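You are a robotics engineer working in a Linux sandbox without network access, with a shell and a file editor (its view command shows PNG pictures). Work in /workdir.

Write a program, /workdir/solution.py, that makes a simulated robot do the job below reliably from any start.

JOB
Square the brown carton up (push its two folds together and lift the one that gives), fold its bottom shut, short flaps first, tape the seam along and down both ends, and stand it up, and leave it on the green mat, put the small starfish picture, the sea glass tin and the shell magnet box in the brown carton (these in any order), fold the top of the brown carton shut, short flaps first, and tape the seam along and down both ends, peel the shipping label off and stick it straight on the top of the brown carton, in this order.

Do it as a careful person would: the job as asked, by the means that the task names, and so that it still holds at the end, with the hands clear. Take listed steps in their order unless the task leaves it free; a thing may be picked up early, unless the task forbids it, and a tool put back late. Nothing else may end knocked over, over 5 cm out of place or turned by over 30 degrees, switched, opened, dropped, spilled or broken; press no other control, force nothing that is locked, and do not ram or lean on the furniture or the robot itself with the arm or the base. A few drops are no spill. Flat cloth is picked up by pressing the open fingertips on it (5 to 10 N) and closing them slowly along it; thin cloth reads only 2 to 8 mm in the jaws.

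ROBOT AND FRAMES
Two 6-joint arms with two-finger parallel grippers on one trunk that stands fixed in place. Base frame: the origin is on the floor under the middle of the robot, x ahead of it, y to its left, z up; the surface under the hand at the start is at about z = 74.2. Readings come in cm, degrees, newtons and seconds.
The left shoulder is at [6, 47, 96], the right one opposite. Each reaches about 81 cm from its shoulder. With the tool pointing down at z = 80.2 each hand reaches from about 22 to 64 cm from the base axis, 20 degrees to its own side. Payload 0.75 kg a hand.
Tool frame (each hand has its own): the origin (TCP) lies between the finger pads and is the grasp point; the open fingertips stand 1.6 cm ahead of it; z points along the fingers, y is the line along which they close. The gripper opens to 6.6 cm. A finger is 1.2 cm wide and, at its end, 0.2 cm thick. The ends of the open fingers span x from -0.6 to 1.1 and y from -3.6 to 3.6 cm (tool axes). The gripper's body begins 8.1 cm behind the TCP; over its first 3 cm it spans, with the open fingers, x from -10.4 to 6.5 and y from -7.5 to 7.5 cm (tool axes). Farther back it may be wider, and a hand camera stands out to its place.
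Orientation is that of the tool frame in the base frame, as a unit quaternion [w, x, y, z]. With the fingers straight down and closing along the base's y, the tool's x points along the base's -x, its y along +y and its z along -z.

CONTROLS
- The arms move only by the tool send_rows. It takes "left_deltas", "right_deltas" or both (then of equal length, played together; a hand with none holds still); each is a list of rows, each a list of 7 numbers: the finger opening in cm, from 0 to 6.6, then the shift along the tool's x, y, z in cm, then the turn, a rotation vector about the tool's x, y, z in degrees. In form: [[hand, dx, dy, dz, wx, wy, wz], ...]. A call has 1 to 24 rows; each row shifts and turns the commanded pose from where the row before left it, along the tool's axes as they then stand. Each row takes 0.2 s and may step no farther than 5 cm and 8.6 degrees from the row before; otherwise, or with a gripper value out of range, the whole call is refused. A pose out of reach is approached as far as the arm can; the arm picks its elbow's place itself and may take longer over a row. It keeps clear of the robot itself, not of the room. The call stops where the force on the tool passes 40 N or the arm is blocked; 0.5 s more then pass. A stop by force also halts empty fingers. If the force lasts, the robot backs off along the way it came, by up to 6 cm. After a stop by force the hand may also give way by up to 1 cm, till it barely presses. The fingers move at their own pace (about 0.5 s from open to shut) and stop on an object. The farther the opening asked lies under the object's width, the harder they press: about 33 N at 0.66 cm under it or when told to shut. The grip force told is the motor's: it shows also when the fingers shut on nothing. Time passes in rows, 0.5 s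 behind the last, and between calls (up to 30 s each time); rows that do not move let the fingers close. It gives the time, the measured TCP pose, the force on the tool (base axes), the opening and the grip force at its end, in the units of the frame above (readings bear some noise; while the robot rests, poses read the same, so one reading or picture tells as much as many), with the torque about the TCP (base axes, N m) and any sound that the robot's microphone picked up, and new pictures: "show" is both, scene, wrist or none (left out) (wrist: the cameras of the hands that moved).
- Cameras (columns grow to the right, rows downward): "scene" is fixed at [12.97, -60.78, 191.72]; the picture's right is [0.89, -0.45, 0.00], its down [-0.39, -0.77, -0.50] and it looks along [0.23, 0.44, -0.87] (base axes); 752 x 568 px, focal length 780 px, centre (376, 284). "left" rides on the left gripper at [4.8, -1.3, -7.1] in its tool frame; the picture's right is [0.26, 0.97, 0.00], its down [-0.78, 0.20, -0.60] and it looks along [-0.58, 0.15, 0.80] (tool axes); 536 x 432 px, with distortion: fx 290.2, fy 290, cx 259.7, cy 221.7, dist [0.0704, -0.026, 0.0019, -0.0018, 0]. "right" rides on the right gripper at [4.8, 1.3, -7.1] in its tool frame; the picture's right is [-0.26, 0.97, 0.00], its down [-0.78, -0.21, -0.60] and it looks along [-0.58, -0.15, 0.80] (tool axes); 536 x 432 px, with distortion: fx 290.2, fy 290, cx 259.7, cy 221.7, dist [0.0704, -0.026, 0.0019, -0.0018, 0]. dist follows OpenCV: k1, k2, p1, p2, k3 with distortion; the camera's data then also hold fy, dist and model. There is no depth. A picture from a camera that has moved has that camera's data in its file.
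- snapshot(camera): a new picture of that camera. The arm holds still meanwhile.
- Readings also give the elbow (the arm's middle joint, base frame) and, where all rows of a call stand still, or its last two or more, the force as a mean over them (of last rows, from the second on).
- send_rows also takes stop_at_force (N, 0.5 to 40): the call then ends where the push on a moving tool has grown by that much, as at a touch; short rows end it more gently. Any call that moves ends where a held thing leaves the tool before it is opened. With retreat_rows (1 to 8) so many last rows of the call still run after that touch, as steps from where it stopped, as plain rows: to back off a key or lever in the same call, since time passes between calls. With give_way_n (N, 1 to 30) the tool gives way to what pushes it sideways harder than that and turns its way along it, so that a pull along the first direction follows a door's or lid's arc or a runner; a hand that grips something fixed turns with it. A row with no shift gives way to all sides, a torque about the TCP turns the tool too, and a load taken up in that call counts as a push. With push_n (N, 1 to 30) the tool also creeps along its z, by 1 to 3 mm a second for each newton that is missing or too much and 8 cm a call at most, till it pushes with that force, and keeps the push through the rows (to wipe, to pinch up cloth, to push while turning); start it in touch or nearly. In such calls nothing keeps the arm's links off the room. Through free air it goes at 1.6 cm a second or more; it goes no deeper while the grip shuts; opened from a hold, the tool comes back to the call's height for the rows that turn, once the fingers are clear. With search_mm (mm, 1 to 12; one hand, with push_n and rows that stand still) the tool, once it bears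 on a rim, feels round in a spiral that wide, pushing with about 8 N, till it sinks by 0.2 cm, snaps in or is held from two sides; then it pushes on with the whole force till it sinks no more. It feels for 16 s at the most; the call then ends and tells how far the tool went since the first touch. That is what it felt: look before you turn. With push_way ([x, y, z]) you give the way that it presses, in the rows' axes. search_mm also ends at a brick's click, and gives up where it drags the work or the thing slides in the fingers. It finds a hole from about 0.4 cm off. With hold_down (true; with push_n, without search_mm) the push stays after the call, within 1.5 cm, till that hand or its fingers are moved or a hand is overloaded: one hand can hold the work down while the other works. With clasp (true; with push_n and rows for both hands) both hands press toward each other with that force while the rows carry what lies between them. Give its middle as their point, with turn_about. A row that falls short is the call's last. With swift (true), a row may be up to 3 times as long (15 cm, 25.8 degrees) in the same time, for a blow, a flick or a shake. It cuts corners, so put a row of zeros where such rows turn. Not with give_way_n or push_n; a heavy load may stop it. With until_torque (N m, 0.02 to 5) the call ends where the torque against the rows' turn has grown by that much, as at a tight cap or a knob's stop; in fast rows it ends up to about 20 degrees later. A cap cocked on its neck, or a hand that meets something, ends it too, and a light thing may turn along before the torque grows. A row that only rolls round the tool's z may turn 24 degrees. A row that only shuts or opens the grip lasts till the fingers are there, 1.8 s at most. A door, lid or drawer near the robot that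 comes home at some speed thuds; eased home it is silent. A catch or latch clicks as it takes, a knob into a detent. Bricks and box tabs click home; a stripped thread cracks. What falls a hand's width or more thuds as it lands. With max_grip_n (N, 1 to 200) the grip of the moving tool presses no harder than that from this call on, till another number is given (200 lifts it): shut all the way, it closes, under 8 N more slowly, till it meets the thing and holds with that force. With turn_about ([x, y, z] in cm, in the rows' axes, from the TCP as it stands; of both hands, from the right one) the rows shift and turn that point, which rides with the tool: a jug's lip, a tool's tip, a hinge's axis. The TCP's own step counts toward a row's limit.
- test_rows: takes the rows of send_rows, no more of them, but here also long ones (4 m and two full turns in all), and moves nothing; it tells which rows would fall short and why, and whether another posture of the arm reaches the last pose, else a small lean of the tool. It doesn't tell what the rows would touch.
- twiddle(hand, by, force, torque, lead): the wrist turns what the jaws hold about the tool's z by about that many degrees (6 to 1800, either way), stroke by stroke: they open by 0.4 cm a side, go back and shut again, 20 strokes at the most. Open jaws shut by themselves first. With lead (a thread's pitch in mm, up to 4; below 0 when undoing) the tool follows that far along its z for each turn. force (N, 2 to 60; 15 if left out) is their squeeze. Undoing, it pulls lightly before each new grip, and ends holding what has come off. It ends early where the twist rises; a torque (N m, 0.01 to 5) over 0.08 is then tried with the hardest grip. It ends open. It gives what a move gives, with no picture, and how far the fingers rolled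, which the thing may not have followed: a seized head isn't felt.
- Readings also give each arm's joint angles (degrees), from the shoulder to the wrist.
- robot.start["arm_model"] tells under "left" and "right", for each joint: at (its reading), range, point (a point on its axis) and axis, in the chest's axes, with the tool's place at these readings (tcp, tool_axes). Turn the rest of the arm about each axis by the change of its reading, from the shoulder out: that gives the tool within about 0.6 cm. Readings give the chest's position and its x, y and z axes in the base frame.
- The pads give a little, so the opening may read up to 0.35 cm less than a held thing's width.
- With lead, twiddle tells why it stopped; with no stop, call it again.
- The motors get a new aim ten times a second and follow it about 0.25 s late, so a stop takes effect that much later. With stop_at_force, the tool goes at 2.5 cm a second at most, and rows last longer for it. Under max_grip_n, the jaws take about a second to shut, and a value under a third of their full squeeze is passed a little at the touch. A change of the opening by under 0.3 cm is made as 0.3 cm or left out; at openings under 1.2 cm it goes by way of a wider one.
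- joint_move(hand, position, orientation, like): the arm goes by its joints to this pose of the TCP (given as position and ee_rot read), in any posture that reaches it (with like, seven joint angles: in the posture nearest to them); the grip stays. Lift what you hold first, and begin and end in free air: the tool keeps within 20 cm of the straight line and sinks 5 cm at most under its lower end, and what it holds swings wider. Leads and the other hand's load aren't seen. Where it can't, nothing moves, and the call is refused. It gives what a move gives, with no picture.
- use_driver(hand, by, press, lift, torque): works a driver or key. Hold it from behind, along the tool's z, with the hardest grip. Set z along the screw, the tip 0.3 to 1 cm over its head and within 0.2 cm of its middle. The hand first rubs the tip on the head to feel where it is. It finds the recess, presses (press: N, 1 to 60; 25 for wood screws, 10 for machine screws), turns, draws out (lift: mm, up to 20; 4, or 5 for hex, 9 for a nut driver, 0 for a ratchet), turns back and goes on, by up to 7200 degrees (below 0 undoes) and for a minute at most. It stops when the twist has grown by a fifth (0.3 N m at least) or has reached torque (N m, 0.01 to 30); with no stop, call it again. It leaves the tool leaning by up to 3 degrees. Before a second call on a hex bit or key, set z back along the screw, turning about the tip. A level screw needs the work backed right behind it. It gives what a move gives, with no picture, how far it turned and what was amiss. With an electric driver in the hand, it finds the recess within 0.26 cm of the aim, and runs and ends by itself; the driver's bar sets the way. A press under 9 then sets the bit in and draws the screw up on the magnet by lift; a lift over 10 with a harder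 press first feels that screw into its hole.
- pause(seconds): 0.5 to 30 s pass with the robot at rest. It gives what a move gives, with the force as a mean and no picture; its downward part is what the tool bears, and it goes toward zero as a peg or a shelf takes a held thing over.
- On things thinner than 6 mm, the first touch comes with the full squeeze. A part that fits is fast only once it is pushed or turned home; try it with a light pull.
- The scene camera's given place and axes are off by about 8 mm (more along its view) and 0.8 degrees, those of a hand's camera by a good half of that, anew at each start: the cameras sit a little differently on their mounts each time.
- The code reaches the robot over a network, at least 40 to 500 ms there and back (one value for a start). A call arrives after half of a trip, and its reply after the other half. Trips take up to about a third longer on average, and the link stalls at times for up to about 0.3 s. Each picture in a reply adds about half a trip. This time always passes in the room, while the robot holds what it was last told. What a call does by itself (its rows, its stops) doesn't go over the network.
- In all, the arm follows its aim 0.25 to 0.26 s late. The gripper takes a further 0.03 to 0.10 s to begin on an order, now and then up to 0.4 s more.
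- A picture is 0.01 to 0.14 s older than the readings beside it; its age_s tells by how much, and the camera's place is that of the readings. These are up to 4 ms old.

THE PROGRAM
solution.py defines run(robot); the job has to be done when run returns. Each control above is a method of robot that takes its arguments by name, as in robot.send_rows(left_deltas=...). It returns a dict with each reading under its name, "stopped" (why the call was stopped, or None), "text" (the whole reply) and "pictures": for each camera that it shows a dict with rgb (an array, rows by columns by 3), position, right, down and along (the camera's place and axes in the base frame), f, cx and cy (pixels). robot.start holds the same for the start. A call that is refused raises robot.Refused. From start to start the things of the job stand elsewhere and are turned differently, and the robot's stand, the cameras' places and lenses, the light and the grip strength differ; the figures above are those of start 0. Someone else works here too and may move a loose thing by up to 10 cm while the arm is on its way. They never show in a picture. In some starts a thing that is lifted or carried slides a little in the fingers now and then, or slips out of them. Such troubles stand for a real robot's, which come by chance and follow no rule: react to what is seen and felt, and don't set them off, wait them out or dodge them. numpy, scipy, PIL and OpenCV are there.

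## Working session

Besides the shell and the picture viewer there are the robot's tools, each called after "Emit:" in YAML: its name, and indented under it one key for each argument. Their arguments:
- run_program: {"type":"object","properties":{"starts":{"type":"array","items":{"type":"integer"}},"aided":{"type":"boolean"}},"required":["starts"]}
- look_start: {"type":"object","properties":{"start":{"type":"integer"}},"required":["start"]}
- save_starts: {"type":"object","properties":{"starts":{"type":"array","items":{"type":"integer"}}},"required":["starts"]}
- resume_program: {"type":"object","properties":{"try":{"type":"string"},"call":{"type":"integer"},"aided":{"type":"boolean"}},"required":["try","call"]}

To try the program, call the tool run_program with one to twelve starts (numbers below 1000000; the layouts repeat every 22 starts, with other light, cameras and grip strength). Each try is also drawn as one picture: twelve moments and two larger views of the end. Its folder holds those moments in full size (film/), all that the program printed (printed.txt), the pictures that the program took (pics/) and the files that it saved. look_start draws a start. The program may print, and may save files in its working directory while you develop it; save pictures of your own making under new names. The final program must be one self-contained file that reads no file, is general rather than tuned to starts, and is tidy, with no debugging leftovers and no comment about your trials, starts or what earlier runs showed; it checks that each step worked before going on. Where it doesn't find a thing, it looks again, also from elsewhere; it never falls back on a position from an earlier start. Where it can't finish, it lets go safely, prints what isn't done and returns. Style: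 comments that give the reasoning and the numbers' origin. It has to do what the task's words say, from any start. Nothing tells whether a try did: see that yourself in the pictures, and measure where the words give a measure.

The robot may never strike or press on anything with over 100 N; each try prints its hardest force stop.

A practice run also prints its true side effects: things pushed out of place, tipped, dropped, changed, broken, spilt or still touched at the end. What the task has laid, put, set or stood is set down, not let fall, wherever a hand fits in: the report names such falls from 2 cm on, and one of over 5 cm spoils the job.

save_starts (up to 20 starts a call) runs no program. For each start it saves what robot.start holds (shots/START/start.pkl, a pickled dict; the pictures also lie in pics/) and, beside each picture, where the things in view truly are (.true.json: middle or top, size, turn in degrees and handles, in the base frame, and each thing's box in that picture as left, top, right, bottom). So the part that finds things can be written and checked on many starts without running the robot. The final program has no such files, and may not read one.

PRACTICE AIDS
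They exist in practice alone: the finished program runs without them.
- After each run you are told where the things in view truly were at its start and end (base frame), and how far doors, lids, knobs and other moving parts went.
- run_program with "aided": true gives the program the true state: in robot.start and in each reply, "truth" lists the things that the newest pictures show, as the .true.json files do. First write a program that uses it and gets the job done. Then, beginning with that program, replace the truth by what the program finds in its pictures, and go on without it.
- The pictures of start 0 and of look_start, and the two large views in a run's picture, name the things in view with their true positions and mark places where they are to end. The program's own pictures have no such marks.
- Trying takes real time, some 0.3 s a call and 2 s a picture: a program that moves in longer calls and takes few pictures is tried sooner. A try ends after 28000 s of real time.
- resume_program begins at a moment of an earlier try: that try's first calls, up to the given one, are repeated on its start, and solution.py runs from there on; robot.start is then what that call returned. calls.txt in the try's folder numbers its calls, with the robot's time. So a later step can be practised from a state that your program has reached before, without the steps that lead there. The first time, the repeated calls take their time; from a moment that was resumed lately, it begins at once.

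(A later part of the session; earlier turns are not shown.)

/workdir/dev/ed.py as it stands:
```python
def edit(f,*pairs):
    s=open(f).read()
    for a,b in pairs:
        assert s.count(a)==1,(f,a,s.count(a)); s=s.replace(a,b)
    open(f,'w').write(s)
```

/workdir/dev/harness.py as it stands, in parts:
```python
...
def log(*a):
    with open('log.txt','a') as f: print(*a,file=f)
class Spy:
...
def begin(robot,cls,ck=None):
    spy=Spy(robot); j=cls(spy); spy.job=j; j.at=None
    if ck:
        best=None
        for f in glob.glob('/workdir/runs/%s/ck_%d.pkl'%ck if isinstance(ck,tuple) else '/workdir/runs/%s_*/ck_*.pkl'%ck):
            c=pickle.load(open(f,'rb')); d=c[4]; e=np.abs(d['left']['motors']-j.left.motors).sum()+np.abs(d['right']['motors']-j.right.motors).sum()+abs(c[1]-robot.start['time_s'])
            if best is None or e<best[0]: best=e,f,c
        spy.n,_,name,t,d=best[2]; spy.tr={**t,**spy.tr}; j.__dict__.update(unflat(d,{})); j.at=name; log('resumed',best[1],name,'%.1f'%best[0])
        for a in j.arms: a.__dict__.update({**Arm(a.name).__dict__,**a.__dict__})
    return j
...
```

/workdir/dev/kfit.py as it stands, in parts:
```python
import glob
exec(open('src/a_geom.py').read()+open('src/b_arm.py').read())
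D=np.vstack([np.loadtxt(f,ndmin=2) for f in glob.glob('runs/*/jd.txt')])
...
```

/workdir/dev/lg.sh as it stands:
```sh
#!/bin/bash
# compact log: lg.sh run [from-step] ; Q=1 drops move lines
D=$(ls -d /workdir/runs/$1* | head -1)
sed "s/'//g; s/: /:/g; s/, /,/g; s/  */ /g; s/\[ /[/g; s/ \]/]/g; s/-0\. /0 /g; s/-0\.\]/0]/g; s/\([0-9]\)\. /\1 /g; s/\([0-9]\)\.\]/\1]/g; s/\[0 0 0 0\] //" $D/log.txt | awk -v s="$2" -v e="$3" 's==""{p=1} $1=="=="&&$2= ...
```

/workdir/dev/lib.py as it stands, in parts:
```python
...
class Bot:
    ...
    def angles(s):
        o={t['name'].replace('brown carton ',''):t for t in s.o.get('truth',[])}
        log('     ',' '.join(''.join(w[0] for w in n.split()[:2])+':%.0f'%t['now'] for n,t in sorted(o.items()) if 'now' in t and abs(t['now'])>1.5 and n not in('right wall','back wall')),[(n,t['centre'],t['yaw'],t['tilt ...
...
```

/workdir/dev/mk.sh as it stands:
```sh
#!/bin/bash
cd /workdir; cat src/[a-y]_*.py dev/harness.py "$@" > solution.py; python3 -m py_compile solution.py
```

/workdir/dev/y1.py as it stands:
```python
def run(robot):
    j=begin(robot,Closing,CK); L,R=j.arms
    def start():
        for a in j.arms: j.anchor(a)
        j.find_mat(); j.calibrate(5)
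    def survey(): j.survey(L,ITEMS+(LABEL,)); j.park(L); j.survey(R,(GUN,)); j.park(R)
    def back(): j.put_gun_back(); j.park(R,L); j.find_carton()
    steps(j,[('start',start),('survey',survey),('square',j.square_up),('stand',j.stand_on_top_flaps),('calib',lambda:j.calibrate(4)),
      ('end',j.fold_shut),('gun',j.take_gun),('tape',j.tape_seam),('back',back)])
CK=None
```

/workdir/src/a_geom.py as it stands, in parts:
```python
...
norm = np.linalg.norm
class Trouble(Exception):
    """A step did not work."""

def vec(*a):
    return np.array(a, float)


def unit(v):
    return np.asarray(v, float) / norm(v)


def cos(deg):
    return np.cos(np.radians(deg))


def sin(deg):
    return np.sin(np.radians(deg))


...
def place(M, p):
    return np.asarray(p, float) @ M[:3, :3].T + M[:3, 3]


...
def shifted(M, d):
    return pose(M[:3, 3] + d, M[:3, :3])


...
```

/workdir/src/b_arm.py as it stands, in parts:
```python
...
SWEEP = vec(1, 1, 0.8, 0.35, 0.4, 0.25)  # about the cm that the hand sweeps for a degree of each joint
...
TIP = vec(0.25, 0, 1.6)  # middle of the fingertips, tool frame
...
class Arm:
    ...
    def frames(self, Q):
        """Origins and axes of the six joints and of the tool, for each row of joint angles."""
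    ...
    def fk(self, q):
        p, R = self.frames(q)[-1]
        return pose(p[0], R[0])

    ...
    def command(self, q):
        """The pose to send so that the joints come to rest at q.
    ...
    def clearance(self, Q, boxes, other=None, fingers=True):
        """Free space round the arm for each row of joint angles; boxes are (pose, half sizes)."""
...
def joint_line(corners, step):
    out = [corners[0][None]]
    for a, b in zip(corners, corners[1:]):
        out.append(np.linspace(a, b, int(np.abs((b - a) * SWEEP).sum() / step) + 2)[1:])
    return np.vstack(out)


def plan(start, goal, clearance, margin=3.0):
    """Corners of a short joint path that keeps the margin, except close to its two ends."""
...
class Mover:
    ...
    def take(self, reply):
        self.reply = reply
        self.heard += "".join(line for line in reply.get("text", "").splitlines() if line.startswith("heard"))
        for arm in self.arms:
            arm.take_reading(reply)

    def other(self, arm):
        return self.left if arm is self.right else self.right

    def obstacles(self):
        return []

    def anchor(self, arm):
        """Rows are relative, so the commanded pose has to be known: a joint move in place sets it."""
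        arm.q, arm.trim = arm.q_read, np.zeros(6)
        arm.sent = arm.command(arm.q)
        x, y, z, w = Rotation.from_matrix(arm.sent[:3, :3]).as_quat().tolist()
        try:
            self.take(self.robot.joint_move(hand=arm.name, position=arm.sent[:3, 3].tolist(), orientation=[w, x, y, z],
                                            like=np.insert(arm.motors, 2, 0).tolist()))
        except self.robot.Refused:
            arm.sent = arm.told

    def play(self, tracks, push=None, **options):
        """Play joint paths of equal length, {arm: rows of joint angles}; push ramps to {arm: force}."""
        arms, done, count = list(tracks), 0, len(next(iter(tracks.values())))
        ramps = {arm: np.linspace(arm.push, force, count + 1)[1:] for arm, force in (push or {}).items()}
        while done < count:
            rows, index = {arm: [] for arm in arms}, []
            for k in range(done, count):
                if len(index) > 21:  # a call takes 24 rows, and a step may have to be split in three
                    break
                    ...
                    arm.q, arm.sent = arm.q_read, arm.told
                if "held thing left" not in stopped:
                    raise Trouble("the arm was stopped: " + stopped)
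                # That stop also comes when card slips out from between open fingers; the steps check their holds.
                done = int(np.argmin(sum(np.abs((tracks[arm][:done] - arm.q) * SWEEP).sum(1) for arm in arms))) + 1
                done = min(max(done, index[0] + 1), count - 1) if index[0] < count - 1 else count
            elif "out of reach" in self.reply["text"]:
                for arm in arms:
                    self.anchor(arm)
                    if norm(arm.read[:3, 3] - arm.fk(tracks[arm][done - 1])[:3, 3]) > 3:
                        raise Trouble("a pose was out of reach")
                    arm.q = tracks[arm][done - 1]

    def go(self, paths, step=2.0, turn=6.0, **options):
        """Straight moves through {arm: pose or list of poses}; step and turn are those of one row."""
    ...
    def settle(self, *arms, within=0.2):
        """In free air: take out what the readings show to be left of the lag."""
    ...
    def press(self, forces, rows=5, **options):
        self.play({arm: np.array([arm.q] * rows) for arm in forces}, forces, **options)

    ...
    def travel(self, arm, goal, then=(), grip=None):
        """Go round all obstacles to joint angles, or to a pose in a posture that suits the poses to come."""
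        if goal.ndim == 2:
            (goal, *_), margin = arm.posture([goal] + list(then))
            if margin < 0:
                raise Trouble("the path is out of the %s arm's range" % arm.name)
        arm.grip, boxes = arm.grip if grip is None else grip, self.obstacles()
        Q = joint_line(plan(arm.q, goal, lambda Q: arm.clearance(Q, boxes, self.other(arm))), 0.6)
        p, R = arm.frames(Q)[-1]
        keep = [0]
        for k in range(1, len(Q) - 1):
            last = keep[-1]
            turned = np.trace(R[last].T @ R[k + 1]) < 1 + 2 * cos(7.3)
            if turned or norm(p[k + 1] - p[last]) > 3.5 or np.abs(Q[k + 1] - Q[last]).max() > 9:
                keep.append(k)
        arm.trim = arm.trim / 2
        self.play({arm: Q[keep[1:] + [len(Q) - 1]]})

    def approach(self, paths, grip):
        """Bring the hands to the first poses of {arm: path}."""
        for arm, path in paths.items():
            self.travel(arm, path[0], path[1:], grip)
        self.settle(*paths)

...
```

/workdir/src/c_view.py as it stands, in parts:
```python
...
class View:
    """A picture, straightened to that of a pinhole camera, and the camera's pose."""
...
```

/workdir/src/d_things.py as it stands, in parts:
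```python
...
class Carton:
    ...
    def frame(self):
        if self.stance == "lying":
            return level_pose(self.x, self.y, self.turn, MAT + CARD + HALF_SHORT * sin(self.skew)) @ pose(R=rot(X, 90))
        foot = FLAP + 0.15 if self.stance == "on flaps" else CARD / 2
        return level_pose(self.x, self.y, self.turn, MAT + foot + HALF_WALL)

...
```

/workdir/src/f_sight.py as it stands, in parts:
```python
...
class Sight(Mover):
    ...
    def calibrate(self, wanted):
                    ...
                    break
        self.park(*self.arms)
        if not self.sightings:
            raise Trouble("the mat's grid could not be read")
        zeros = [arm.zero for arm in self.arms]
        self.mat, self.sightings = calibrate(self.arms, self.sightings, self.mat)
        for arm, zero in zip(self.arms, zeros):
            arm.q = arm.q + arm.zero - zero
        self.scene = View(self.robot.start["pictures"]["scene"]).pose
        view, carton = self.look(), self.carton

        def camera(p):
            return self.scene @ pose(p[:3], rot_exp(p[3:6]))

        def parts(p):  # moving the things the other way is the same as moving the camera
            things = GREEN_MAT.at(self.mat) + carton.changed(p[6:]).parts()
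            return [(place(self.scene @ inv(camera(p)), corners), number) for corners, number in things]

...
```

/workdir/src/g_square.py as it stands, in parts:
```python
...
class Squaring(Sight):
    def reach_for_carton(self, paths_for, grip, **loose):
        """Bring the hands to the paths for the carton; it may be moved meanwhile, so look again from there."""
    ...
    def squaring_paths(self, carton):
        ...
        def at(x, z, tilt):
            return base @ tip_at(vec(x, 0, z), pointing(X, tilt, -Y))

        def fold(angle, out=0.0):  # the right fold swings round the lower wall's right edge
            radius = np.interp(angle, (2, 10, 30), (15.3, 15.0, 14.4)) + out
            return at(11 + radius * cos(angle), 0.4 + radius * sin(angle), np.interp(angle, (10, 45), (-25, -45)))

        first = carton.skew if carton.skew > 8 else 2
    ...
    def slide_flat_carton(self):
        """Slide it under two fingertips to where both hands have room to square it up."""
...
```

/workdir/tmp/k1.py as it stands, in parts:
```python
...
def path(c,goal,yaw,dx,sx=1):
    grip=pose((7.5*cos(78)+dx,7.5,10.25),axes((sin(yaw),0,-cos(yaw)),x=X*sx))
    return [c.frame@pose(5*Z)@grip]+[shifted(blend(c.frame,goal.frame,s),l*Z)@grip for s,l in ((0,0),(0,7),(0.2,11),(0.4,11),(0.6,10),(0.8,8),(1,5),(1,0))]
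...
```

Emit:
run_program:
  starts: [9,15]
  aided: true

```text
start 9: the program ran to its end; ended at 553 s after 219 calls; force stops 0; side effects: none; picture: runs/046_start9/film.png
truly, at the start (base frame, cm): brown carton middle [39.0, 5.4, 74.4], turned -100.0 degrees; green mat top [37.8, -1.5, 74.2], turned -90.0 degrees; small starfish picture middle [23.9, 28.3, 75.6], turned 3.0 degrees; brown carton inside top [34.9, 6.1, 82.0], turned -100.0 degrees; sea glass tin middle [33.1, 40.5, 75.8], turned 101.0 degrees; shell magnet box middle [52.8, 42.5, 75.6], turned 115.0 degrees; shipping label middle [48.2, 29.4, 81.5], turned -91.0 degrees; brown carton front bottom flap middle [30.5, 6.9, 74.4], turned to 0.0 degrees (shut 90.0, open 0.0); brown carton back bottom flap middle [27.9, -7.9, 75.3], turned to 0.0 degrees (shut 90.0, open 0.0); brown carton left bottom flap middle [31.5, 10.3, 75.0], turned to 0.0 degrees (shut 90.0, open 0.0); brown carton back wall middle [36.4, -9.4, 75.3], turned to 178.0 degrees (shut 90.0, open 0.0); brown carton left wall middle [39.6, 8.9, 75.0], turned to 2.0 degrees (shut 90.0, open 0.0); brown carton right bottom flap middle [27.7, -11.4, 74.6], turned to -0.0 degrees (shut 90.0, open 0.0); label feeder middle [50.8, 29.3, 77.7], turned -91.0 degrees; brown carton right wall middle [35.8, -12.8, 74.6], turned to 2.0 degrees (shut 90.0, open 0.0); brown carton front top flap middle [47.5, 3.9, 74.4], turned to 0.0 degrees (shut 90.0, open 0.0)
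truly, at the end (base frame, cm): brown carton middle [36.6, -7.5, 74.4], turned -118.0 degrees; green mat top [37.8, -1.5, 74.2], turned -90.0 degrees; small starfish picture middle [23.9, 28.3, 75.6], turned 3.0 degrees; brown carton inside top [32.9, -5.6, 82.0], turned -118.0 degrees; sea glass tin middle [33.1, 40.5, 75.8], turned 101.0 degrees; shell magnet box middle [52.8, 42.5, 75.6], turned 115.0 degrees; shipping label middle [48.2, 29.4, 81.5], turned -91.0 degrees
truly, parts that move: brown carton front bottom flap turns from 90 (shut) to 0 (open) degrees: 0 at the start, 0 to 1 on the way, 0.8 at the end; brown carton back bottom flap turns from 90 (shut) to 0 (open) degrees: 0 at the start, 0 to 0.6 on the way, 0.4 at the end; brown carton left bottom flap turns from 90 (shut) to 0 (open) degrees: 0 at the start, -1.1 to 0 on the way, -0.9 at the end; brown carton back wall turns from 90 (shut) to 0 (open) degrees: 178 at the start, 170.6 to 178 on the way, 178 at the end; brown carton left wall turns from 90 (shut) to 0 (open) degrees: 2 at the start, 2 to 9.4 on the way, 2 at the end; brown carton right bottom flap turns from 90 (shut) to 0 (open) degrees: -0 at the start, -0.2 to -0 on the way, 0 at the end; brown carton right wall turns from 90 (shut) to 0 (open) degrees: 2 at the start, 2 to 9.4 on the way, 2 at the end; brown carton front top flap turns from 90 (shut) to 0 (open) degrees: 0 at the start, 0 to 0.2 on the way, 0.2 at the end

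start 15: the program ran to its end; ended at 388 s after 164 calls; force stops 0; side effects: none; picture: runs/046_start15/film.png
truly, at the start (base frame, cm): brown carton middle [44.1, -5.3, 74.4], turned -108.0 degrees; green mat top [47.8, -6.5, 74.2], turned -90.0 degrees; small starfish picture middle [44.9, 22.7, 75.6], turned -11.0 degrees; brown carton inside top [40.1, -4.0, 82.0], turned -108.0 degrees; sea glass tin middle [34.0, 24.7, 75.8], turned -68.0 degrees; shell magnet box middle [43.9, 32.1, 75.6], turned 165.0 degrees; shipping label middle [58.0, 25.9, 81.5], turned -56.0 degrees; brown carton front bottom flap middle [35.9, -2.6, 74.4], turned to 0.0 degrees (shut 90.0, open 0.0); brown carton left bottom flap middle [37.3, 0.6, 75.0], turned to 0.0 degrees (shut 90.0, open 0.0); brown carton back bottom flap middle [31.3, -16.9, 75.3], turned to 0.0 degrees (shut 90.0, open 0.0); brown carton left wall middle [45.2, -1.9, 75.0], turned to 2.0 degrees (shut 90.0, open 0.0); brown carton back wall middle [39.5, -19.5, 75.3], turned to 178.0 degrees (shut 90.0, open 0.0); brown carton front top flap middle [52.3, -7.9, 74.4], turned to 0.0 degrees (shut 90.0, open 0.0); brown carton left top flap middle [53.0, -4.4, 75.0], turned to 0.0 degrees (shut 90.0, open 0.0); brown carton back top flap middle [47.7, -22.2, 75.3], turned to 0.0 degrees (shut 90.0, open 0.0); label feeder middle [60.1, 27.3, 77.7], turned -56.0 degrees
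truly, at the end (base frame, cm): brown carton middle [36.9, -6.7, 86.6], turned -51.0 degrees; small starfish picture middle [44.9, 22.7, 75.6], turned -11.0 degrees; brown carton inside top [42.9, -1.9, 90.8], turned -51.0 degrees; sea glass tin middle [34.0, 24.7, 75.8], turned -68.0 degrees; shell magnet box middle [43.9, 32.1, 75.6], turned 165.0 degrees; shipping label middle [58.0, 25.9, 81.5], turned -56.0 degrees
truly, parts that move: brown carton front bottom flap turns from 90 (shut) to 0 (open) degrees: 0 at the start, 0 to 0.2 on the way, 0.2 at the end; brown carton left bottom flap turns from 90 (shut) to 0 (open) degrees: 0 at the start, 0 to 0 on the way, 0 at the end; brown carton back bottom flap turns from 90 (shut) to 0 (open) degrees: 0 at the start, -5.4 to 0 on the way, -0.2 at the end; brown carton left wall turns from 90 (shut) to 0 (open) degrees: 2 at the start, 2 to 127.4 on the way, 78 at the end; brown carton back wall turns from 90 (shut) to 0 (open) degrees: 178 at the start, 52.6 to 178 on the way, 102 at the end; brown carton front top flap turns from 90 (shut) to 0 (open) degrees: 0 at the start, 0 to 1 on the way, 1 at the end; brown carton left top flap turns from 90 (shut) to 0 (open) degrees: 0 at the start, 0 to 0 on the way, 0 at the end; brown carton back top flap turns from 90 (shut) to 0 (open) degrees: 0 at the start, 0 to 0 on the way, 0 at the end
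```

```bash
cd /workdir && dev/lg.sh 046_start9 square | cut -c1-130 | head -42; echo; dev/lg.sh 046_start15 calib | tail -14
```

```text
== square call 91 t 259
 carton [38.0 -1.8] turn -99.6 skew 3 err [0.3 0.2] turn 0.4 skew 1 agree 0.96 misfit 1583 cpu 0.3
 T lw:2 C[39.0,5.4,74.4] y-100 t0
101 l[39.8 7.9 82.3] e[0.2 -0.1 0.3] F[1 0 -2] g0 r[35.9 -12.6 82.1] e[-0.3 0.1 0.1] F[-1 -1 0] g0
102 l[39.7 7.9 75.6] e[0.1 -0.1 0.5] F[1 0 1] g0 r[35.9 -12.8 75.4] e[-0.2 -0.1 0.3] F[1 1 1] g0
103 l[39.7 7.9 75.4] e[0 -0.1 0.3] F[3 -2 7] g0 r[35.8 -12.8 75.2] e[-0.3 -0.2 0.1] F[1 2 14] g0
 T lw:2 C[39.0,5.4,74.5] y-100 t1
104 l[42.2 -1 75.3] e[0.2 0.3 0.2] F[-4 6 6] g0 r[31.2 -19.6 75.3] e[-0.3 -0.1 0.2] F[2 3 3] g0
 T lw:2 C[40.7,-3.2,74.4] y-119 t0
105 l[41.9 -1.4 82.1] e[-0.1 -0.1 0.1] F[0 1 -2] g0 r[31.3 -19.6 82.1] e[-0.2 -0.1 0.1] F[0 0 -2] g0
 T lw:2 C[40.6,-3.3,74.4] y-119 t0
 carton [37.2 -9.7] turn -119.2 skew 3 err [0.3 0.2] turn -0.2 skew 1 agree 0.97 misfit 1441 cpu 0.4
 carton [37.3 -9.6] turn -119.2 skew 3 err [0.3 0.2] turn -0.2 skew 1 agree 0.98 misfit 1396 cpu 0.5
114 l[47.2 8.2 81.2] e[-0.1 -0.1 0] F[4 -3 -2] g0 r[27.2 -28 81.3] e[0.1 -0.2 0.1] F[0 1 -1] g0
115 l[46.8 7.8 75.7] e[-0.2 0 0] F[-4 3 1] g0 r[27 -27.6 76.2] e[-0.4 -0.3 0] F[0 0 1] g0
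117 l[46.9 7.7 74.3] e[0 0.1 0.1] F[-5 3 4] g0 r[27.8 -27.2 75.2] e[0.3 -0.1 0] F[-2 -3 1] g0
120 l[46.9 7.2 74.3] e[0.5 0.5 0.1] F[1 3 1] g0 r[27.8 -26.4 75] e[-0.3 -0.3 -0.2] F[-2 -2 1] g0
121 l[46.3 6.4 74.3] e[-0.1 -0.4 0.1] F[7 20 7] g0 r[28.3 -26 75.1] e[0.2 0.1 0] F[-13 -21 3] g0
 T lw:2 C[40.5,-3.5,74.4] y-119 t0
122 l[46.3 6.4 74.2] e[-0.1 -0.2 0] F[6 19 7] g0 r[28.3 -25.9 76.9] e[0 -0.2 -0.3] F[-9 -17 1] g0
 T lw:9 C[40.5,-3.5,74.4] y-119 t0
123 l[45.9 5.9 74.2] e[-0.4 -0.8 0] F[-3 1 2] g0 r[29.2 -23.8 81.3] e[-0.2 -0.1 -0.3] F[2 3 -1] g0
 T lw:2 C[39.4,-4.9,74.4] y-118 t0
124 l[46.7 6.5 74.7] e[0.3 -0.2 0.5] F[-2 1 2] g0 r[34.9 -13.7 88.3] e[-0.2 -0.3 -0.6] F[-1 -2 0] g0
125 l[46.6 6.5 74.6] e[0.3 -0.2 0.4] F[-3 2 2] g0 r[35.4 -12.6 88.3] e[-0.4 -0.3 -0.7] F[-1 -2 0] g0
126 l[44.3 2.9 87] e[0.1 0.1 -0.2] F[2 0 -3] g0 r[35.7 -12.8 88.8] e[0 -0.4 -0.4] F[0 0 2] g0
127 l[45.7 5.4 81.6] e[0 0 0.2] F[0 0 2] g0 r[35.6 -12.7 88.5] e[-0.1 -0.3 -0.7] F[0 0 -2] g0
128 l[47.4 8.8 78.6] e[-0.1 0 -0.3] F[4 -2 -2] g0 r[32 -18.4 90.4] e[-0.4 -0.1 -0.7] F[2 3 -1] g0
129 l[48.1 10.1 81.9] e[-0.1 0.1 -0.3] F[0 0 -2] g0 r[30.4 -21.2 92.5] e[-0.4 0 -0.7] F[2 2 -1] g0
 carton [36.2 -11.3] turn -118.4 skew 4 err [0.3 0.2] turn -0.4 skew 2 agree 0.98 misfit 1663 cpu 1.2
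 T C[39.4,-4.9,74.4] y-118 t0
 carton [36.1 -11.4] turn -118.4 skew 4 err [0.2 0.1] turn -0.4 skew 2 agree 0.97 misfit 1461 cpu 0.6
 T lw:2 C[39.4,-4.9,74.4] y-118 t0
143 l[40.9 -2.7 82] e[0 -0.1 0] F[-6 5 0] g0 r[31.3 -20.9 82.3] e[0.4 0.2 0.3] F[1 2 -2] g0
144 l[40.7 -2.5 75.2] e[-0.1 0.1 0.1] F[-5 5 6] g0 r[31.1 -20.9 75.5] e[0.3 0.2 0.4] F[1 0 2] g0
 T lw:2 C[39.4,-5.0,74.4] y-119 t0
145 l[40.8 -2.7 75.3] e[-0.1 -0.1 0.2] F[-1 2 12] g0 r[31.1 -21 75.3] e[0.2 0 0.2] F[1 1 6] g0
 T lw:2 C[39.5,-5.1,74.4] y-119 t0
146 l[41.7 -1.6 75.2] e[-0.3 -0.3 0.1] F[-3 1 9] g0 r[31.6 -19.9 75.3] e[0.1 -0.3 0.2] F[-4 -6 11] g0
 T lw:2 C[40.3,-4.1,74.4] y-120 t0
147 l[42 -1.1 81.6] e[0 0.3 -0.4] F[0 0 -2] g0 r[31.8 -19.4 82.2] e[0.3 0.1 0.2] F[0 0 -3] g0
 T lw:2 C[40.4,-3.6,74.4] y-119 t0

== calib call 162 t 381
163 !! left hand out of reach,approached as far as the arm can:row 13 (row 13:the arm cant take that pose from this posture; short by 0.6 cm and 1.0 degrees)
 calibrate raised a pose was out of reach
 ~^^^^^^^^^^
 File "solution.py",line 451,in travel
 self.play({arm:Q[keep[1:] + [len(Q) - 1]]})
 ~~~~~~~~~^^^^^^^^^^^^^^^^^^^^^^^^^^^^^^^^^^^
 File "solution.py",line 383,in play
 raise Trouble("a pose was out of reach")
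<run_path>.Trouble:a pose was out of reach
```

```bash
cd /workdir && for r in 046_start9 046_start15 045_start0 044_start9; do echo $r; dev/lg.sh $r square stand | grep -A4 -B1 'F\[[0-9]* [12][0-9] [0-9]*\] g0 r' | cut -c1-110 | awk '/^ T/{printf " %s %s",$2,$3; next}{printf "\n%s",$0}' | head -${N:-24}; echo; done; grep -n "joint\|out of" runs/046_start15/calls.txt | tail -3; tail -3 runs/046_start15/calls.txt | cut -c1-600
```

```text
046_start9

120 l[46.9 7.2 74.3] e[0.5 0.5 0.1] F[1 3 1] g0 r[27.8 -26.4 75] e[-0.3 -0.3 -0.2] F[-2 -2 1] g0
121 l[46.3 6.4 74.3] e[-0.1 -0.4 0.1] F[7 20 7] g0 r[28.3 -26 75.1] e[0.2 0.1 0] F[-13 -21 3] g0 lw:2 C[40.5,-3.5,74.4]
122 l[46.3 6.4 74.2] e[-0.1 -0.2 0] F[6 19 7] g0 r[28.3 -25.9 76.9] e[0 -0.2 -0.3] F[-9 -17 1] g0 lw:9 C[40.5,-3.5,74.4]
123 l[45.9 5.9 74.2] e[-0.4 -0.8 0] F[-3 1 2] g0 r[29.2 -23.8 81.3] e[-0.2 -0.1 -0.3] F[2 3 -1] g0 lw:2 C[39.4,-4.9,74.4]
124 l[46.7 6.5 74.7] e[0.3 -0.2 0.5] F[-2 1 2] g0 r[34.9 -13.7 88.3] e[-0.2 -0.3 -0.6] F[-1 -2 0] g0
046_start15

128 l[46.3 6.2 74.2] e[0.3 0.3 0] F[-4 3 2] g0 r[31.1 -28.5 75] e[0 0 -0.1] F[-2 -2 1] g0
129 l[46.1 5.7 74.1] e[0.1 -0.2 -0.1] F[6 25 7] g0 r[31.6 -28.3 75.1] e[0.5 0.2 0] F[-13 -26 2] g0 lw:2 C[41.7,-4.2,74.4]
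130 l[46.1 5.7 74.1] e[0.1 -0.1 -0.1] F[6 24 8] g0 r[31.8 -28.2 76.8] e[0.6 -0.1 -0.4] F[-11 -26 1] g0 lw:9 C[41.8,-4.2,74.4]
131 l[46.5 6.1 74.2] e[0.5 0.2 0] F[0 8 6] g0 r[32.3 -26.5 81.3] e[0.2 -0.4 -0.3] F[-1 -8 0] g0 lw:27 C[41.9,-3.9,74.4]
132 l[46.4 6.2 74.1] e[0.4 0.4 -0.1] F[1 4 0] g0 r[37.3 -15.3 89.6] e[0.5 0 0.7] F[-2 -3 8] g0
045_start0

97 l[46 10.7 74.3] e[0.3 0.9 0.1] F[-8 12 15] g0 r[39.2 -27.3 75.1] e[0 -0.1 0] F[-3 -1 1] g0
98 l[45.9 9.8 74.4] e[0.2 -0.1 0.2] F[1 21 6] g0 r[39.4 -26.8 75.3] e[0.1 0.4 0.1] F[-4 -16 0] g0 lw:2 C[43.8,-0.8,74.4]
99 l[45.8 9.7 74.4] e[0.1 -0.1 0.2] F[-1 24 11] g0 r[39.5 -26.6 77.3] e[0.2 0.1 0.1] F[-4 -20 0] g0 lw:10 C[43.8,-0.8,74.4]
100 l[45.9 9.8 74.4] e[0.2 0.1 0.2] F[-4 9 12] g0 r[40.2 -25.1 81.6] e[0.5 -0.5 0] F[0 -9 2] g0
044_start9

126 l[46.6 7.1 74.2] e[0.5 0.4 0] F[-5 10 10] g0 r[38.6 -30.2 75] e[0.1 0 -0.1] F[-1 -2 2] g0
127 l[46.2 6.4 74.2] e[0.1 -0.3 0] F[1 20 4] g0 r[38.9 -29.8 75.2] e[0.4 0.4 0.1] F[-6 -16 1] g0
128 l[46.1 6.3 74.2] e[0.1 -0.3 0] F[1 23 8] g0 r[38.9 -29.6 77.1] e[0.4 0 -0.2] F[-4 -21 -1] g0 lw:9 
129 l[46.5 6.6 74.2] e[0.4 0 0] F[0 7 5] g0 r[39.2 -27.9 81.3] e[0.2 -0.4 -0.3] F[0 -7 0] g0 lw:26 
130 l[46.5 6.6 74.2] e[0.4 0.1 0] F[-1 4 5] g0 r[41.9 -16 89.5] e[0.5 0 0.7] F[-1 -3 8] g0
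1:1 1.0 s joint_move
2:2 2.0 s joint_move
164:164 387.9 s joint_move
162 381.7 s snapshot
163 386.6 s send_rows
164 387.9 s joint_move
```

```bash
cd /workdir && python3 - <<'E'
import sys,json; sys.path.insert(0,'dev'); from ed import edit
s=open('src/b_arm.py').read()
a=s.index('    def anchor(self, arm):'); b=s.index('    def play(self')
s=s[:a]+'''    def jump(self, arm, q):
        """Go straight to joint angles, by the joints.  False if the robot refuses that."""
        sent = arm.command(q)
        x, y, z, w = Rotation.from_matrix(sent[:3, :3]).as_quat().tolist()
        try:
            self.take(self.robot.joint_move(hand=arm.name, position=sent[:3, 3].tolist(), orientation=[w, x, y, z],
                                            like=np.insert(q - arm.zero, 2, 0).tolist()))
        except self.robot.Refused:
            return False
        arm.sent = sent
        return True

    def anchor(self, arm):
        """Rows are relative, so the commanded pose has to be known: a joint move in place sets it."""
        arm.trim, arm.sent = np.zeros(6), arm.told
        self.jump(arm, arm.q_read)

'''+s[b:]
a=s.index('        arm.grip, boxes = arm.grip if grip'); b=s.index('    def approach(')
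s=s[:a]+'''        arm.grip, arm.trim, boxes = arm.grip if grip is None else grip, arm.trim / 2, self.obstacles()
        for last_try in (False, False, True):
            corners = plan(arm.q, goal, lambda Q: arm.clearance(Q, boxes, self.other(arm)))
            try:
                return self.trace(arm, corners)
            except Shortfall:
                if last_try:
                    raise

    def trace(self, arm, corners):
        """Follow straight lines between joint angles."""
        rows = []
        for leg in zip(corners, corners[1:]):
            Q = joint_line(leg, 0.6)
            p, R = arm.frames(Q)[-1]
            straight, last = np.nonzero(np.abs(Q[:, 4]) < 12)[0], 0
            for k in range(1, len(Q)):
                if len(straight) and k == straight[0] + 1:  # rows cannot steer a wrist that is nearly straight
                    self.play({arm: rows + [Q[k - 1]]})
                    rows, last = [], straight[-1] if self.jump(arm, Q[straight[-1]]) else k - 1
                if k > last and (k == len(Q) - 1 or np.trace(R[last].T @ R[k + 1]) < 1 + 2 * cos(7.3)
                                 or norm(p[k + 1] - p[last]) > 3.5 or np.abs(Q[k + 1] - Q[last]).max() > 9):
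                    rows, last = rows + [Q[k]], k
        self.play({arm: rows or [corners[-1]]})

'''+s[b:]
s=s.replace('''                    self.anchor(arm)
                    if norm(arm.read[:3, 3] - arm.fk(tracks[arm][done - 1])[:3, 3]) > 3:
                        raise Trouble("a pose was out of reach")
                    arm.q = tracks[arm][done - 1]
''','''                    self.anchor(arm)
                if max(np.abs((arm.q - tracks[arm][done - 1]) * SWEEP).sum() for arm in arms) > 10:
                    raise Shortfall("a pose was out of reach")
                for arm in arms:
                    arm.q = tracks[arm][done - 1]
''')
open('src/b_arm.py','w').write(s)
edit('src/a_geom.py',('''def vec(*a):''','''class Shortfall(Trouble):
    """An arm did not get where it was sent."""


def vec(*a):'''))
E
cat > dev/y2.py <<'E'
def run(robot):
    j=begin(robot,Closing,'046'); L,R=j.arms
    j.slide_flat_carton()
    def trial(dz,force,keep):
        paths=j.reach_for_carton(j.squaring_paths,0)
        paths[R]=[shifted(P,dz*Z) if k in(2,3,4,5,6) else P for k,P in enumerate(paths[R])]
        along=j.carton.frame[:3,0]*force; out=[]
        def run(a,b,step,**o):
            j.robot.quiet=True; j.go({arm:p[a:b+1] for arm,p in paths.items()},step,show='scene',**o)
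            if a>3: out.append('%.0f (z%.1f F%.0f)'%(j.robot.tr['left wall']['now'],place(R.read,TIP)[2],-R.force@unit(along)*-1))
        run(1,1,1); j.settle(L,R); run(2,2,0.4,push={L:-4*Z}); j.settle(R); run(3,3,0.4)
        j.press({L:along-4*Z,R:-along}); z0=place(R.read,TIP)[2]
        run(4,4,0.4); run(5,5,0.5,push={L:along*keep-3*Z,R:-along*keep}); run(6,6,0.7,push={L:along*keep/2-2*Z,R:-along*keep/2})
        log('TRIAL',dz,force,keep,'z0 %.2f'%z0,*out)
        j.go({a:p[5:2:-1] for a,p in paths.items()},0.7,push={L:0*Z,R:0*Z}); j.go({a:p[2::-1] for a,p in paths.items()},1)
    try:
        for t in ((0,22,0.55),(-0.35,22,0.55),(-0.6,22,0.55),(0,22,0.9),(-0.35,22,0.9),(0.25,22,0.9),(-0.35,15,0.9),(-0.35,28,0.7)): trial(*t)
    except Exception: log(traceback.format_exc()[-600:])
E
dev/mk.sh dev/y1.py && M=2 C=-5 timeout 900 python3 dev/dry.py 0; dev/mk.sh dev/y2.py
```

```text
0 7s cpu == end call 121 t 335 
```

Emit:
resume_program:
  try: "046_start9"
  call: 91
  aided: true

```text
start 9: the program crashed; ended at 259 s after 0 calls; force stops 0; side effects: none; picture: runs/047_start9/film.png
truly, at the start (base frame, cm): brown carton middle [39.0, 5.4, 74.4], turned -100.0 degrees; green mat top [37.8, -1.5, 74.2], turned -90.0 degrees; small starfish picture middle [23.9, 28.3, 75.6], turned 3.0 degrees; brown carton inside top [34.9, 6.1, 82.0], turned -100.0 degrees; sea glass tin middle [33.1, 40.5, 75.8], turned 101.0 degrees; shell magnet box middle [52.8, 42.5, 75.6], turned 115.0 degrees; shipping label middle [48.2, 29.4, 81.5], turned -91.0 degrees; brown carton front bottom flap middle [30.5, 6.9, 74.4], turned to 0.0 degrees (shut 90.0, open 0.0); brown carton back bottom flap middle [27.9, -7.9, 75.3], turned to 0.0 degrees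 (shut 90.0, open 0.0); brown carton left bottom flap middle [31.5, 10.3, 75.0], turned to 0.0 degrees (shut 90.0, open 0.0); brown carton back wall middle [36.4, -9.4, 75.3], turned to 178.0 degrees (shut 90.0, open 0.0); brown carton left wall middle [39.6, 8.9, 75.0], turned to 2.0 degrees (shut 90.0, open 0.0); brown carton right bottom flap middle [27.7, -11.4, 74.6], turned to -0.0 degrees (shut 90.0, open 0.0); label feeder middle [50.8, 29.3, 77.7], turned -91.0 degrees; brown carton right wall middle [35.8, -12.8, 74.6], turned to 2.0 degrees (shut 90.0, open 0.0); brown carton front top flap middle [47.5, 3.9, 74.4], turned to 0.0 degrees (shut 90.0, open 0.0)
truly, at the end (base frame, cm): brown carton middle [39.0, 5.4, 74.4], turned -100.0 degrees; green mat top [37.8, -1.5, 74.2], turned -90.0 degrees; small starfish picture middle [23.9, 28.3, 75.6], turned 3.0 degrees; brown carton inside top [34.9, 6.1, 82.0], turned -100.0 degrees; sea glass tin middle [33.1, 40.5, 75.8], turned 101.0 degrees; shell magnet box middle [52.8, 42.5, 75.6], turned 115.0 degrees; shipping label middle [48.2, 29.4, 81.5], turned -91.0 degrees
truly, parts that move: brown carton front bottom flap turns from 90 (shut) to 0 (open) degrees: 0 at the start, 0 to 0 on the way, 0 at the end; brown carton back bottom flap turns from 90 (shut) to 0 (open) degrees: 0 at the start, 0 to 0 on the way, 0 at the end; brown carton left bottom flap turns from 90 (shut) to 0 (open) degrees: 0 at the start, 0 to 0 on the way, 0 at the end; brown carton back wall turns from 90 (shut) to 0 (open) degrees: 178 at the start, 178 to 178 on the way, 178 at the end; brown carton left wall turns from 90 (shut) to 0 (open) degrees: 2 at the start, 2 to 2 on the way, 2 at the end; brown carton right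 bottom flap turns from 90 (shut) to 0 (open) degrees: -0 at the start, -0 to -0 on the way, -0 at the end; brown carton right wall turns from 90 (shut) to 0 (open) degrees: 2 at the start, 2 to 2 on the way, 2 at the end; brown carton front top flap turns from 90 (shut) to 0 (open) degrees: 0 at the start, 0 to 0 on the way, 0 at the end
Traceback (most recent call last):
  File "solution.py", line 1510, in run
    j=begin(robot,Closing,'046'); L,R=j.arms
  File "solution.py", line 1450, in begin
    spy=Spy(robot); j=cls(spy); spy.job=j; j.at=None
                      ~~~^^^^^
  File "solution.py", line 864, in __init__
    self.scene = View(robot.start["pictures"]["scene"]).pose
                      ~~~~~~~~~~~~~~~~~~~~~~~^^^^^^^^^
KeyError: 'scene'
```

```bash
cd /workdir && grep -h "TRIAL\|File\|Trouble\|!!" runs/047*/log.txt | cut -c1-200
```

```text
grep: runs/047*/log.txt: No such file or directory
```

```bash
cd /workdir && python3 - <<'E'
import sys,json; sys.path.insert(0,'dev'); from ed import edit
edit('src/f_sight.py',('''        self.scene = View(robot.start["pictures"]["scene"]).pose
        self.mat =''','''        self.scene = self.scene_as_told = View(robot.start["pictures"]["scene"]).pose
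        self.mat ='''),('''        self.scene = View(self.robot.start["pictures"]["scene"]).pose
''','''        self.scene = self.scene_as_told
'''))
edit('dev/harness.py',('''    spy=Spy(robot); j=cls(spy)''','''    spy=Spy(robot)
    if 'scene' not in spy.start.get('pictures',{}): spy.start={**spy.start,'pictures':pickle.load(open('/workdir/shots/0/start.pkl','rb'))['pictures']}
    j=cls(spy)'''),("j.at=name; log(","j.at=name; j.scene_as_told=d.get('scene_as_told',j.scene); log("))
E
dev/mk.sh dev/y2.py
```

```text
(no output)
```

Emit:
resume_program:
  try: "046_start9"
  call: 91
  aided: true

```text
start 9: the program ran to its end; ended at 571 s after 176 calls; force stops 0; side effects: order carton back bottom is still touched; picture: runs/048_start9/film.png
truly, at the start (base frame, cm): brown carton middle [39.0, 5.4, 74.4], turned -100.0 degrees; green mat top [37.8, -1.5, 74.2], turned -90.0 degrees; small starfish picture middle [23.9, 28.3, 75.6], turned 3.0 degrees; brown carton inside top [34.9, 6.1, 82.0], turned -100.0 degrees; sea glass tin middle [33.1, 40.5, 75.8], turned 101.0 degrees; shell magnet box middle [52.8, 42.5, 75.6], turned 115.0 degrees; shipping label middle [48.2, 29.4, 81.5], turned -91.0 degrees; brown carton front bottom flap middle [30.5, 6.9, 74.4], turned to 0.0 degrees (shut 90.0, open 0.0); brown carton back bottom flap middle [27.9, -7.9, 75.3], turned to 0.0 degrees (shut 90.0, open 0.0); brown carton left bottom flap middle [31.5, 10.3, 75.0], turned to 0.0 degrees (shut 90.0, open 0.0); brown carton back wall middle [36.4, -9.4, 75.3], turned to 178.0 degrees (shut 90.0, open 0.0); brown carton left wall middle [39.6, 8.9, 75.0], turned to 2.0 degrees (shut 90.0, open 0.0); brown carton right bottom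 flap middle [27.7, -11.4, 74.6], turned to -0.0 degrees (shut 90.0, open 0.0); label feeder middle [50.8, 29.3, 77.7], turned -91.0 degrees; brown carton right wall middle [35.8, -12.8, 74.6], turned to 2.0 degrees (shut 90.0, open 0.0); brown carton front top flap middle [47.5, 3.9, 74.4], turned to 0.0 degrees (shut 90.0, open 0.0)
truly, at the end (base frame, cm): small starfish picture middle [23.9, 28.3, 75.6], turned 3.0 degrees; brown carton inside top [35.4, -5.9, 83.0], turned -117.0 degrees; sea glass tin middle [33.1, 40.5, 75.8], turned 101.0 degrees; shell magnet box middle [52.8, 42.5, 75.6], turned 115.0 degrees; shipping label middle [48.2, 29.4, 81.5], turned -91.0 degrees; brown carton right wall middle [30.8, -23.6, 78.9], turned to 26.3 degrees (shut 90.0, open 0.0); brown carton left wall middle [40.9, -3.9, 78.7], turned to 26.3 degrees (shut 90.0, open 0.0); brown carton right bottom flap middle [23.5, -19.9, 79.4], turned to 0.6 degrees (shut 90.0, open 0.0); brown carton right top flap middle [38.2, -27.4, 78.4], turned to -0.8 degrees (shut 90.0, open 0.0); brown carton left bottom flap middle [33.6, -0.1, 79.2], turned to 0.0 degrees (shut 90.0, open 0.0); brown carton left top flap middle [48.2, -7.6, 78.3], turned to 0.0 degrees (shut 90.0, open 0.0); brown carton back wall middle [33.0, -19.7, 82.5], turned to 153.7 degrees (shut 90.0, open 0.0); brown carton back bottom flap middle [25.4, -15.8, 83.0], turned to -0.7 degrees (shut 90.0, open 0.0); brown carton back top flap middle [40.7, -23.6, 82.0], turned to -0.0 degrees (shut 90.0, open 0.0); brown carton front bottom flap middle [31.0, -3.8, 75.6], turned to 0.1 degrees (shut 90.0, open 0.0); brown carton front top flap middle [46.4, -11.6, 74.7], turned to 0.5 degrees (shut 90.0, open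 0.0)
truly, parts that move: brown carton front bottom flap turns from 90 (shut) to 0 (open) degrees: 0 at the start, 0 to 0.1 on the way, 0.1 at the end; brown carton back bottom flap turns from 90 (shut) to 0 (open) degrees: 0 at the start, -1.3 to 1 on the way, -0.7 at the end; brown carton left bottom flap turns from 90 (shut) to 0 (open) degrees: 0 at the start, 0 to 0 on the way, 0 at the end; brown carton back wall turns from 90 (shut) to 0 (open) degrees: 178 at the start, 132.8 to 178 on the way, 153.7 at the end; brown carton left wall turns from 90 (shut) to 0 (open) degrees: 2 at the start, 2 to 47.2 on the way, 26.3 at the end; brown carton right bottom flap turns from 90 (shut) to 0 (open) degrees: -0 at the start, -0 to 0.6 on the way, 0.6 at the end; brown carton right wall turns from 90 (shut) to 0 (open) degrees: 2 at the start, 2 to 47.2 on the way, 26.3 at the end; brown carton front top flap turns from 90 (shut) to 0 (open) degrees: 0 at the start, 0 to 0.5 on the way, 0.5 at the end
```

```bash
cd /workdir && grep -h "TRIAL\|File\|Trouble\|!!" runs/048*/log.txt | cut -c1-200
```

```text
TRIAL 0 22 0.55 z0 75.12 10 (z76.9 F25) 18 (z79.2 F13) 28 (z81.5 F7)
TRIAL -0.35 22 0.55 z0 74.87 16 (z76.8 F22) 25 (z79.2 F9) 33 (z81.2 F2)
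TRIAL -0.6 22 0.55 z0 74.80 19 (z76.9 F19) 28 (z79.1 F4) 33 (z81.1 F2)
TRIAL 0 22 0.9 z0 75.38 20 (z77.4 F19) 31 (z80.1 F10) 39 (z81.9 F2)
TRIAL -0.35 22 0.9 z0 75.06 22 (z77.3 F20) 42 (z79.9 F5) 36 (z81.9 F-1)
TRIAL 0.25 22 0.9 z0 75.51 27 (z78.1 F16) 47 (z80.3 F1) 38 (z82.0 F-2)
TRIAL -0.35 15 0.9 z0 74.96 29 (z77.3 F7) 39 (z79.6 F0) 35 (z81.4 F-1)
TRIAL -0.35 28 0.7 z0 75.07 32 (z77.8 F14) 32 (z79.8 F-2) 28 (z81.6 F-1)
```

```bash
cd /workdir && python3 - <<'E'
import sys,json; sys.path.insert(0,'dev'); from ed import edit
edit('src/g_square.py',('''            return at(11 + radius * cos(angle), 0.4 + radius * sin(angle), np.interp(angle, (10, 45), (-25, -45)))
''','''            under = np.interp(angle, (30, 60), (0.4, 0))  # level with the fold, the fingertip may slip off over it
            return at(11 + radius * cos(angle), 0.4 - under + radius * sin(angle), np.interp(angle, (10, 45), (-25, -45)))
'''))
E
dev/mk.sh dev/y1.py && M=2 C=-5 timeout 900 python3 dev/dry.py 0
```

```text
0 9s cpu == end call 121 t 335 
```

Emit:
run_program:
  starts: [9,15]
  aided: true

```text
start 9: the program ran to its end; ended at 674 s after 273 calls; force stops 0; side effects: none; picture: runs/049_start9/film.png
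truly, at the start (base frame, cm): brown carton middle [39.0, 5.4, 74.4], turned -100.0 degrees; green mat top [37.8, -1.5, 74.2], turned -90.0 degrees; small starfish picture middle [23.9, 28.3, 75.6], turned 3.0 degrees; brown carton inside top [34.9, 6.1, 82.0], turned -100.0 degrees; sea glass tin middle [33.1, 40.5, 75.8], turned 101.0 degrees; shell magnet box middle [52.8, 42.5, 75.6], turned 115.0 degrees; shipping label middle [48.2, 29.4, 81.5], turned -91.0 degrees; brown carton front bottom flap middle [30.5, 6.9, 74.4], turned to 0.0 degrees (shut 90.0, open 0.0); brown carton back bottom flap middle [27.9, -7.9, 75.3], turned to 0.0 degrees (shut 90.0, open 0.0); brown carton left bottom flap middle [31.5, 10.3, 75.0], turned to 0.0 degrees (shut 90.0, open 0.0); brown carton back wall middle [36.4, -9.4, 75.3], turned to 178.0 degrees (shut 90.0, open 0.0); brown carton left wall middle [39.6, 8.9, 75.0], turned to 2.0 degrees (shut 90.0, open 0.0); brown carton right bottom flap middle [27.7, -11.4, 74.6], turned to -0.0 degrees (shut 90.0, open 0.0); label feeder middle [50.8, 29.3, 77.7], turned -91.0 degrees; brown carton right wall middle [35.8, -12.8, 74.6], turned to 2.0 degrees (shut 90.0, open 0.0); brown carton front top flap middle [47.5, 3.9, 74.4], turned to 0.0 degrees (shut 90.0, open 0.0)
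truly, at the end (base frame, cm): brown carton middle [38.8, -8.7, 86.6], turned -35.0 degrees; small starfish picture middle [23.9, 28.3, 75.6], turned 3.0 degrees; brown carton inside top [43.3, -2.4, 90.8], turned -35.0 degrees; sea glass tin middle [33.1, 40.5, 75.8], turned 101.0 degrees; shell magnet box middle [52.8, 42.5, 75.6], turned 115.0 degrees; shipping label middle [48.2, 29.4, 81.5], turned -91.0 degrees; brown carton right bottom flap middle [49.6, -6.8, 91.2], turned to 86.9 degrees (shut 90.0, open 0.0); brown carton left bottom flap middle [37.4, 1.5, 91.2], turned to 87.2 degrees (shut 90.0, open 0.0); brown carton back bottom flap middle [48.1, 3.3, 95.2], turned to 2.6 degrees (shut 90.0, open 0.0); brown carton front bottom flap middle [39.0, -8.5, 95.2], turned to 4.5 degrees (shut 90.0, open 0.0); brown carton right wall middle [52.7, -9.1, 86.6], turned to 87.5 degrees (shut 90.0, open 0.0); brown carton left wall middle [34.4, 3.8, 86.6], turned to 87.5 degrees (shut 90.0, open 0.0); brown carton back wall middle [48.2, 3.5, 86.6], turned to 92.5 degrees (shut 90.0, open 0.0); brown carton right top flap middle [52.6, -9.1, 78.4], turned to 0.0 degrees (shut 90.0, open 0.0); brown carton left top flap middle [34.4, 3.8, 78.4], turned to 0.0 degrees (shut 90.0, open 0.0); brown carton back top flap middle [48.2, 3.4, 78.0], turned to 0.4 degrees (shut 90.0, open 0.0)
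truly, parts that move: brown carton front bottom flap turns from 90 (shut) to 0 (open) degrees: 0 at the start, -2.1 to 17.4 on the way, 4.5 at the end; brown carton back bottom flap turns from 90 (shut) to 0 (open) degrees: 0 at the start, -4.3 to 16.6 on the way, 2.6 at the end; brown carton left bottom flap turns from 90 (shut) to 0 (open) degrees: 0 at the start, -0.7 to 139.3 on the way, 87.2 at the end; brown carton back wall turns from 90 (shut) to 0 (open) degrees: 178 at the start, 53.1 to 178 on the way, 92.5 at the end; brown carton left wall turns from 90 (shut) to 0 (open) degrees: 2 at the start, 2 to 126.9 on the way, 87.5 at the end; brown carton right bottom flap turns from 90 (shut) to 0 (open) degrees: -0 at the start, -1.2 to 144.5 on the way, 86.9 at the end; brown carton right wall turns from 90 (shut) to 0 (open) degrees: 2 at the start, 2 to 126.9 on the way, 87.5 at the end; brown carton front top flap turns from 90 (shut) to 0 (open) degrees: 0 at the start, -3 to 1.5 on the way, 1.5 at the end

start 15: the program ran to its end; ended at 759 s after 345 calls; force stops 0; side effects: order carton back bottom is still touched; order gun is still touched; picture: runs/049_start15/film.png
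truly, at the start (base frame, cm): brown carton middle [44.1, -5.3, 74.4], turned -108.0 degrees; green mat top [47.8, -6.5, 74.2], turned -90.0 degrees; small starfish picture middle [44.9, 22.7, 75.6], turned -11.0 degrees; brown carton inside top [40.1, -4.0, 82.0], turned -108.0 degrees; sea glass tin middle [34.0, 24.7, 75.8], turned -68.0 degrees; shell magnet box middle [43.9, 32.1, 75.6], turned 165.0 degrees; shipping label middle [58.0, 25.9, 81.5], turned -56.0 degrees; brown carton front bottom flap middle [35.9, -2.6, 74.4], turned to 0.0 degrees (shut 90.0, open 0.0); brown carton left bottom flap middle [37.3, 0.6, 75.0], turned to 0.0 degrees (shut 90.0, open 0.0); brown carton back bottom flap middle [31.3, -16.9, 75.3], turned to 0.0 degrees (shut 90.0, open 0.0); brown carton left wall middle [45.2, -1.9, 75.0], turned to 2.0 degrees (shut 90.0, open 0.0); brown carton back wall middle [39.5, -19.5, 75.3], turned to 178.0 degrees (shut 90.0, open 0.0); brown carton front top flap middle [52.3, -7.9, 74.4], turned to 0.0 degrees (shut 90.0, open 0.0); brown carton left top flap middle [53.0, -4.4, 75.0], turned to 0.0 degrees (shut 90.0, open 0.0); brown carton back top flap middle [47.7, -22.2, 75.3], turned to 0.0 degrees (shut 90.0, open 0.0); label feeder middle [60.1, 27.3, 77.7], turned -56.0 degrees
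truly, at the end (base frame, cm): brown carton middle [40.6, -9.4, 86.6], turned -47.0 degrees; small starfish picture middle [44.9, 22.7, 75.6], turned -11.0 degrees; brown carton inside top [46.2, -4.2, 90.8], turned -47.0 degrees; sea glass tin middle [34.0, 24.7, 75.8], turned -68.0 degrees; shell magnet box middle [43.9, 32.1, 75.6], turned 165.0 degrees; shipping label middle [58.0, 25.9, 81.5], turned -56.0 degrees; brown carton back bottom flap middle [49.4, -1.9, 91.4], turned to 90.3 degrees (shut 90.0, open 0.0); blue tape gun middle [32.1, 12.8, 101.0], turned -57.0 degrees; brown carton back wall middle [52.2, 0.7, 86.6], turned to 92.2 degrees (shut 90.0, open 0.0); brown carton left bottom flap middle [41.3, 1.0, 91.0], turned to 90.0 degrees (shut 90.0, open 0.0); brown carton front bottom flap middle [43.4, -6.8, 91.4], turned to 90.3 degrees (shut 90.0, open 0.0); brown carton left wall middle [38.8, 3.9, 86.6], turned to 87.9 degrees (shut 90.0, open 0.0); brown carton back top flap middle [52.2, 0.6, 78.0], turned to 0.6 degrees (shut 90.0, open 0.0); brown carton right wall middle [54.0, -12.5, 86.6], turned to 87.8 degrees (shut 90.0, open 0.0); brown carton left top flap middle [38.8, 3.9, 78.4], turned to 0.0 degrees (shut 90.0, open 0.0); brown carton front top flap middle [40.6, -9.4, 78.0], turned to 0.4 degrees (shut 90.0, open 0.0)
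truly, parts that move: brown carton front bottom flap turns from 90 (shut) to 0 (open) degrees: 0 at the start, -2.3 to 90.3 on the way, 90.3 at the end; brown carton left bottom flap turns from 90 (shut) to 0 (open) degrees: 0 at the start, -1.3 to 140 on the way, 90 at the end; brown carton back bottom flap turns from 90 (shut) to 0 (open) degrees: 0 at the start, -6.1 to 90.3 on the way, 90.3 at the end; brown carton left wall turns from 90 (shut) to 0 (open) degrees: 2 at the start, 2 to 126 on the way, 87.9 at the end; brown carton back wall turns from 90 (shut) to 0 (open) degrees: 178 at the start, 54 to 178 on the way, 92.2 at the end; brown carton front top flap turns from 90 (shut) to 0 (open) degrees: 0 at the start, -1.4 to 4.4 on the way, 0.4 at the end; brown carton left top flap turns from 90 (shut) to 0 (open) degrees: 0 at the start, 0 to 0 on the way, 0 at the end; brown carton back top flap turns from 90 (shut) to 0 (open) degrees: 0 at the start, -3.7 to 5.4 on the way, 0.6 at the end
```

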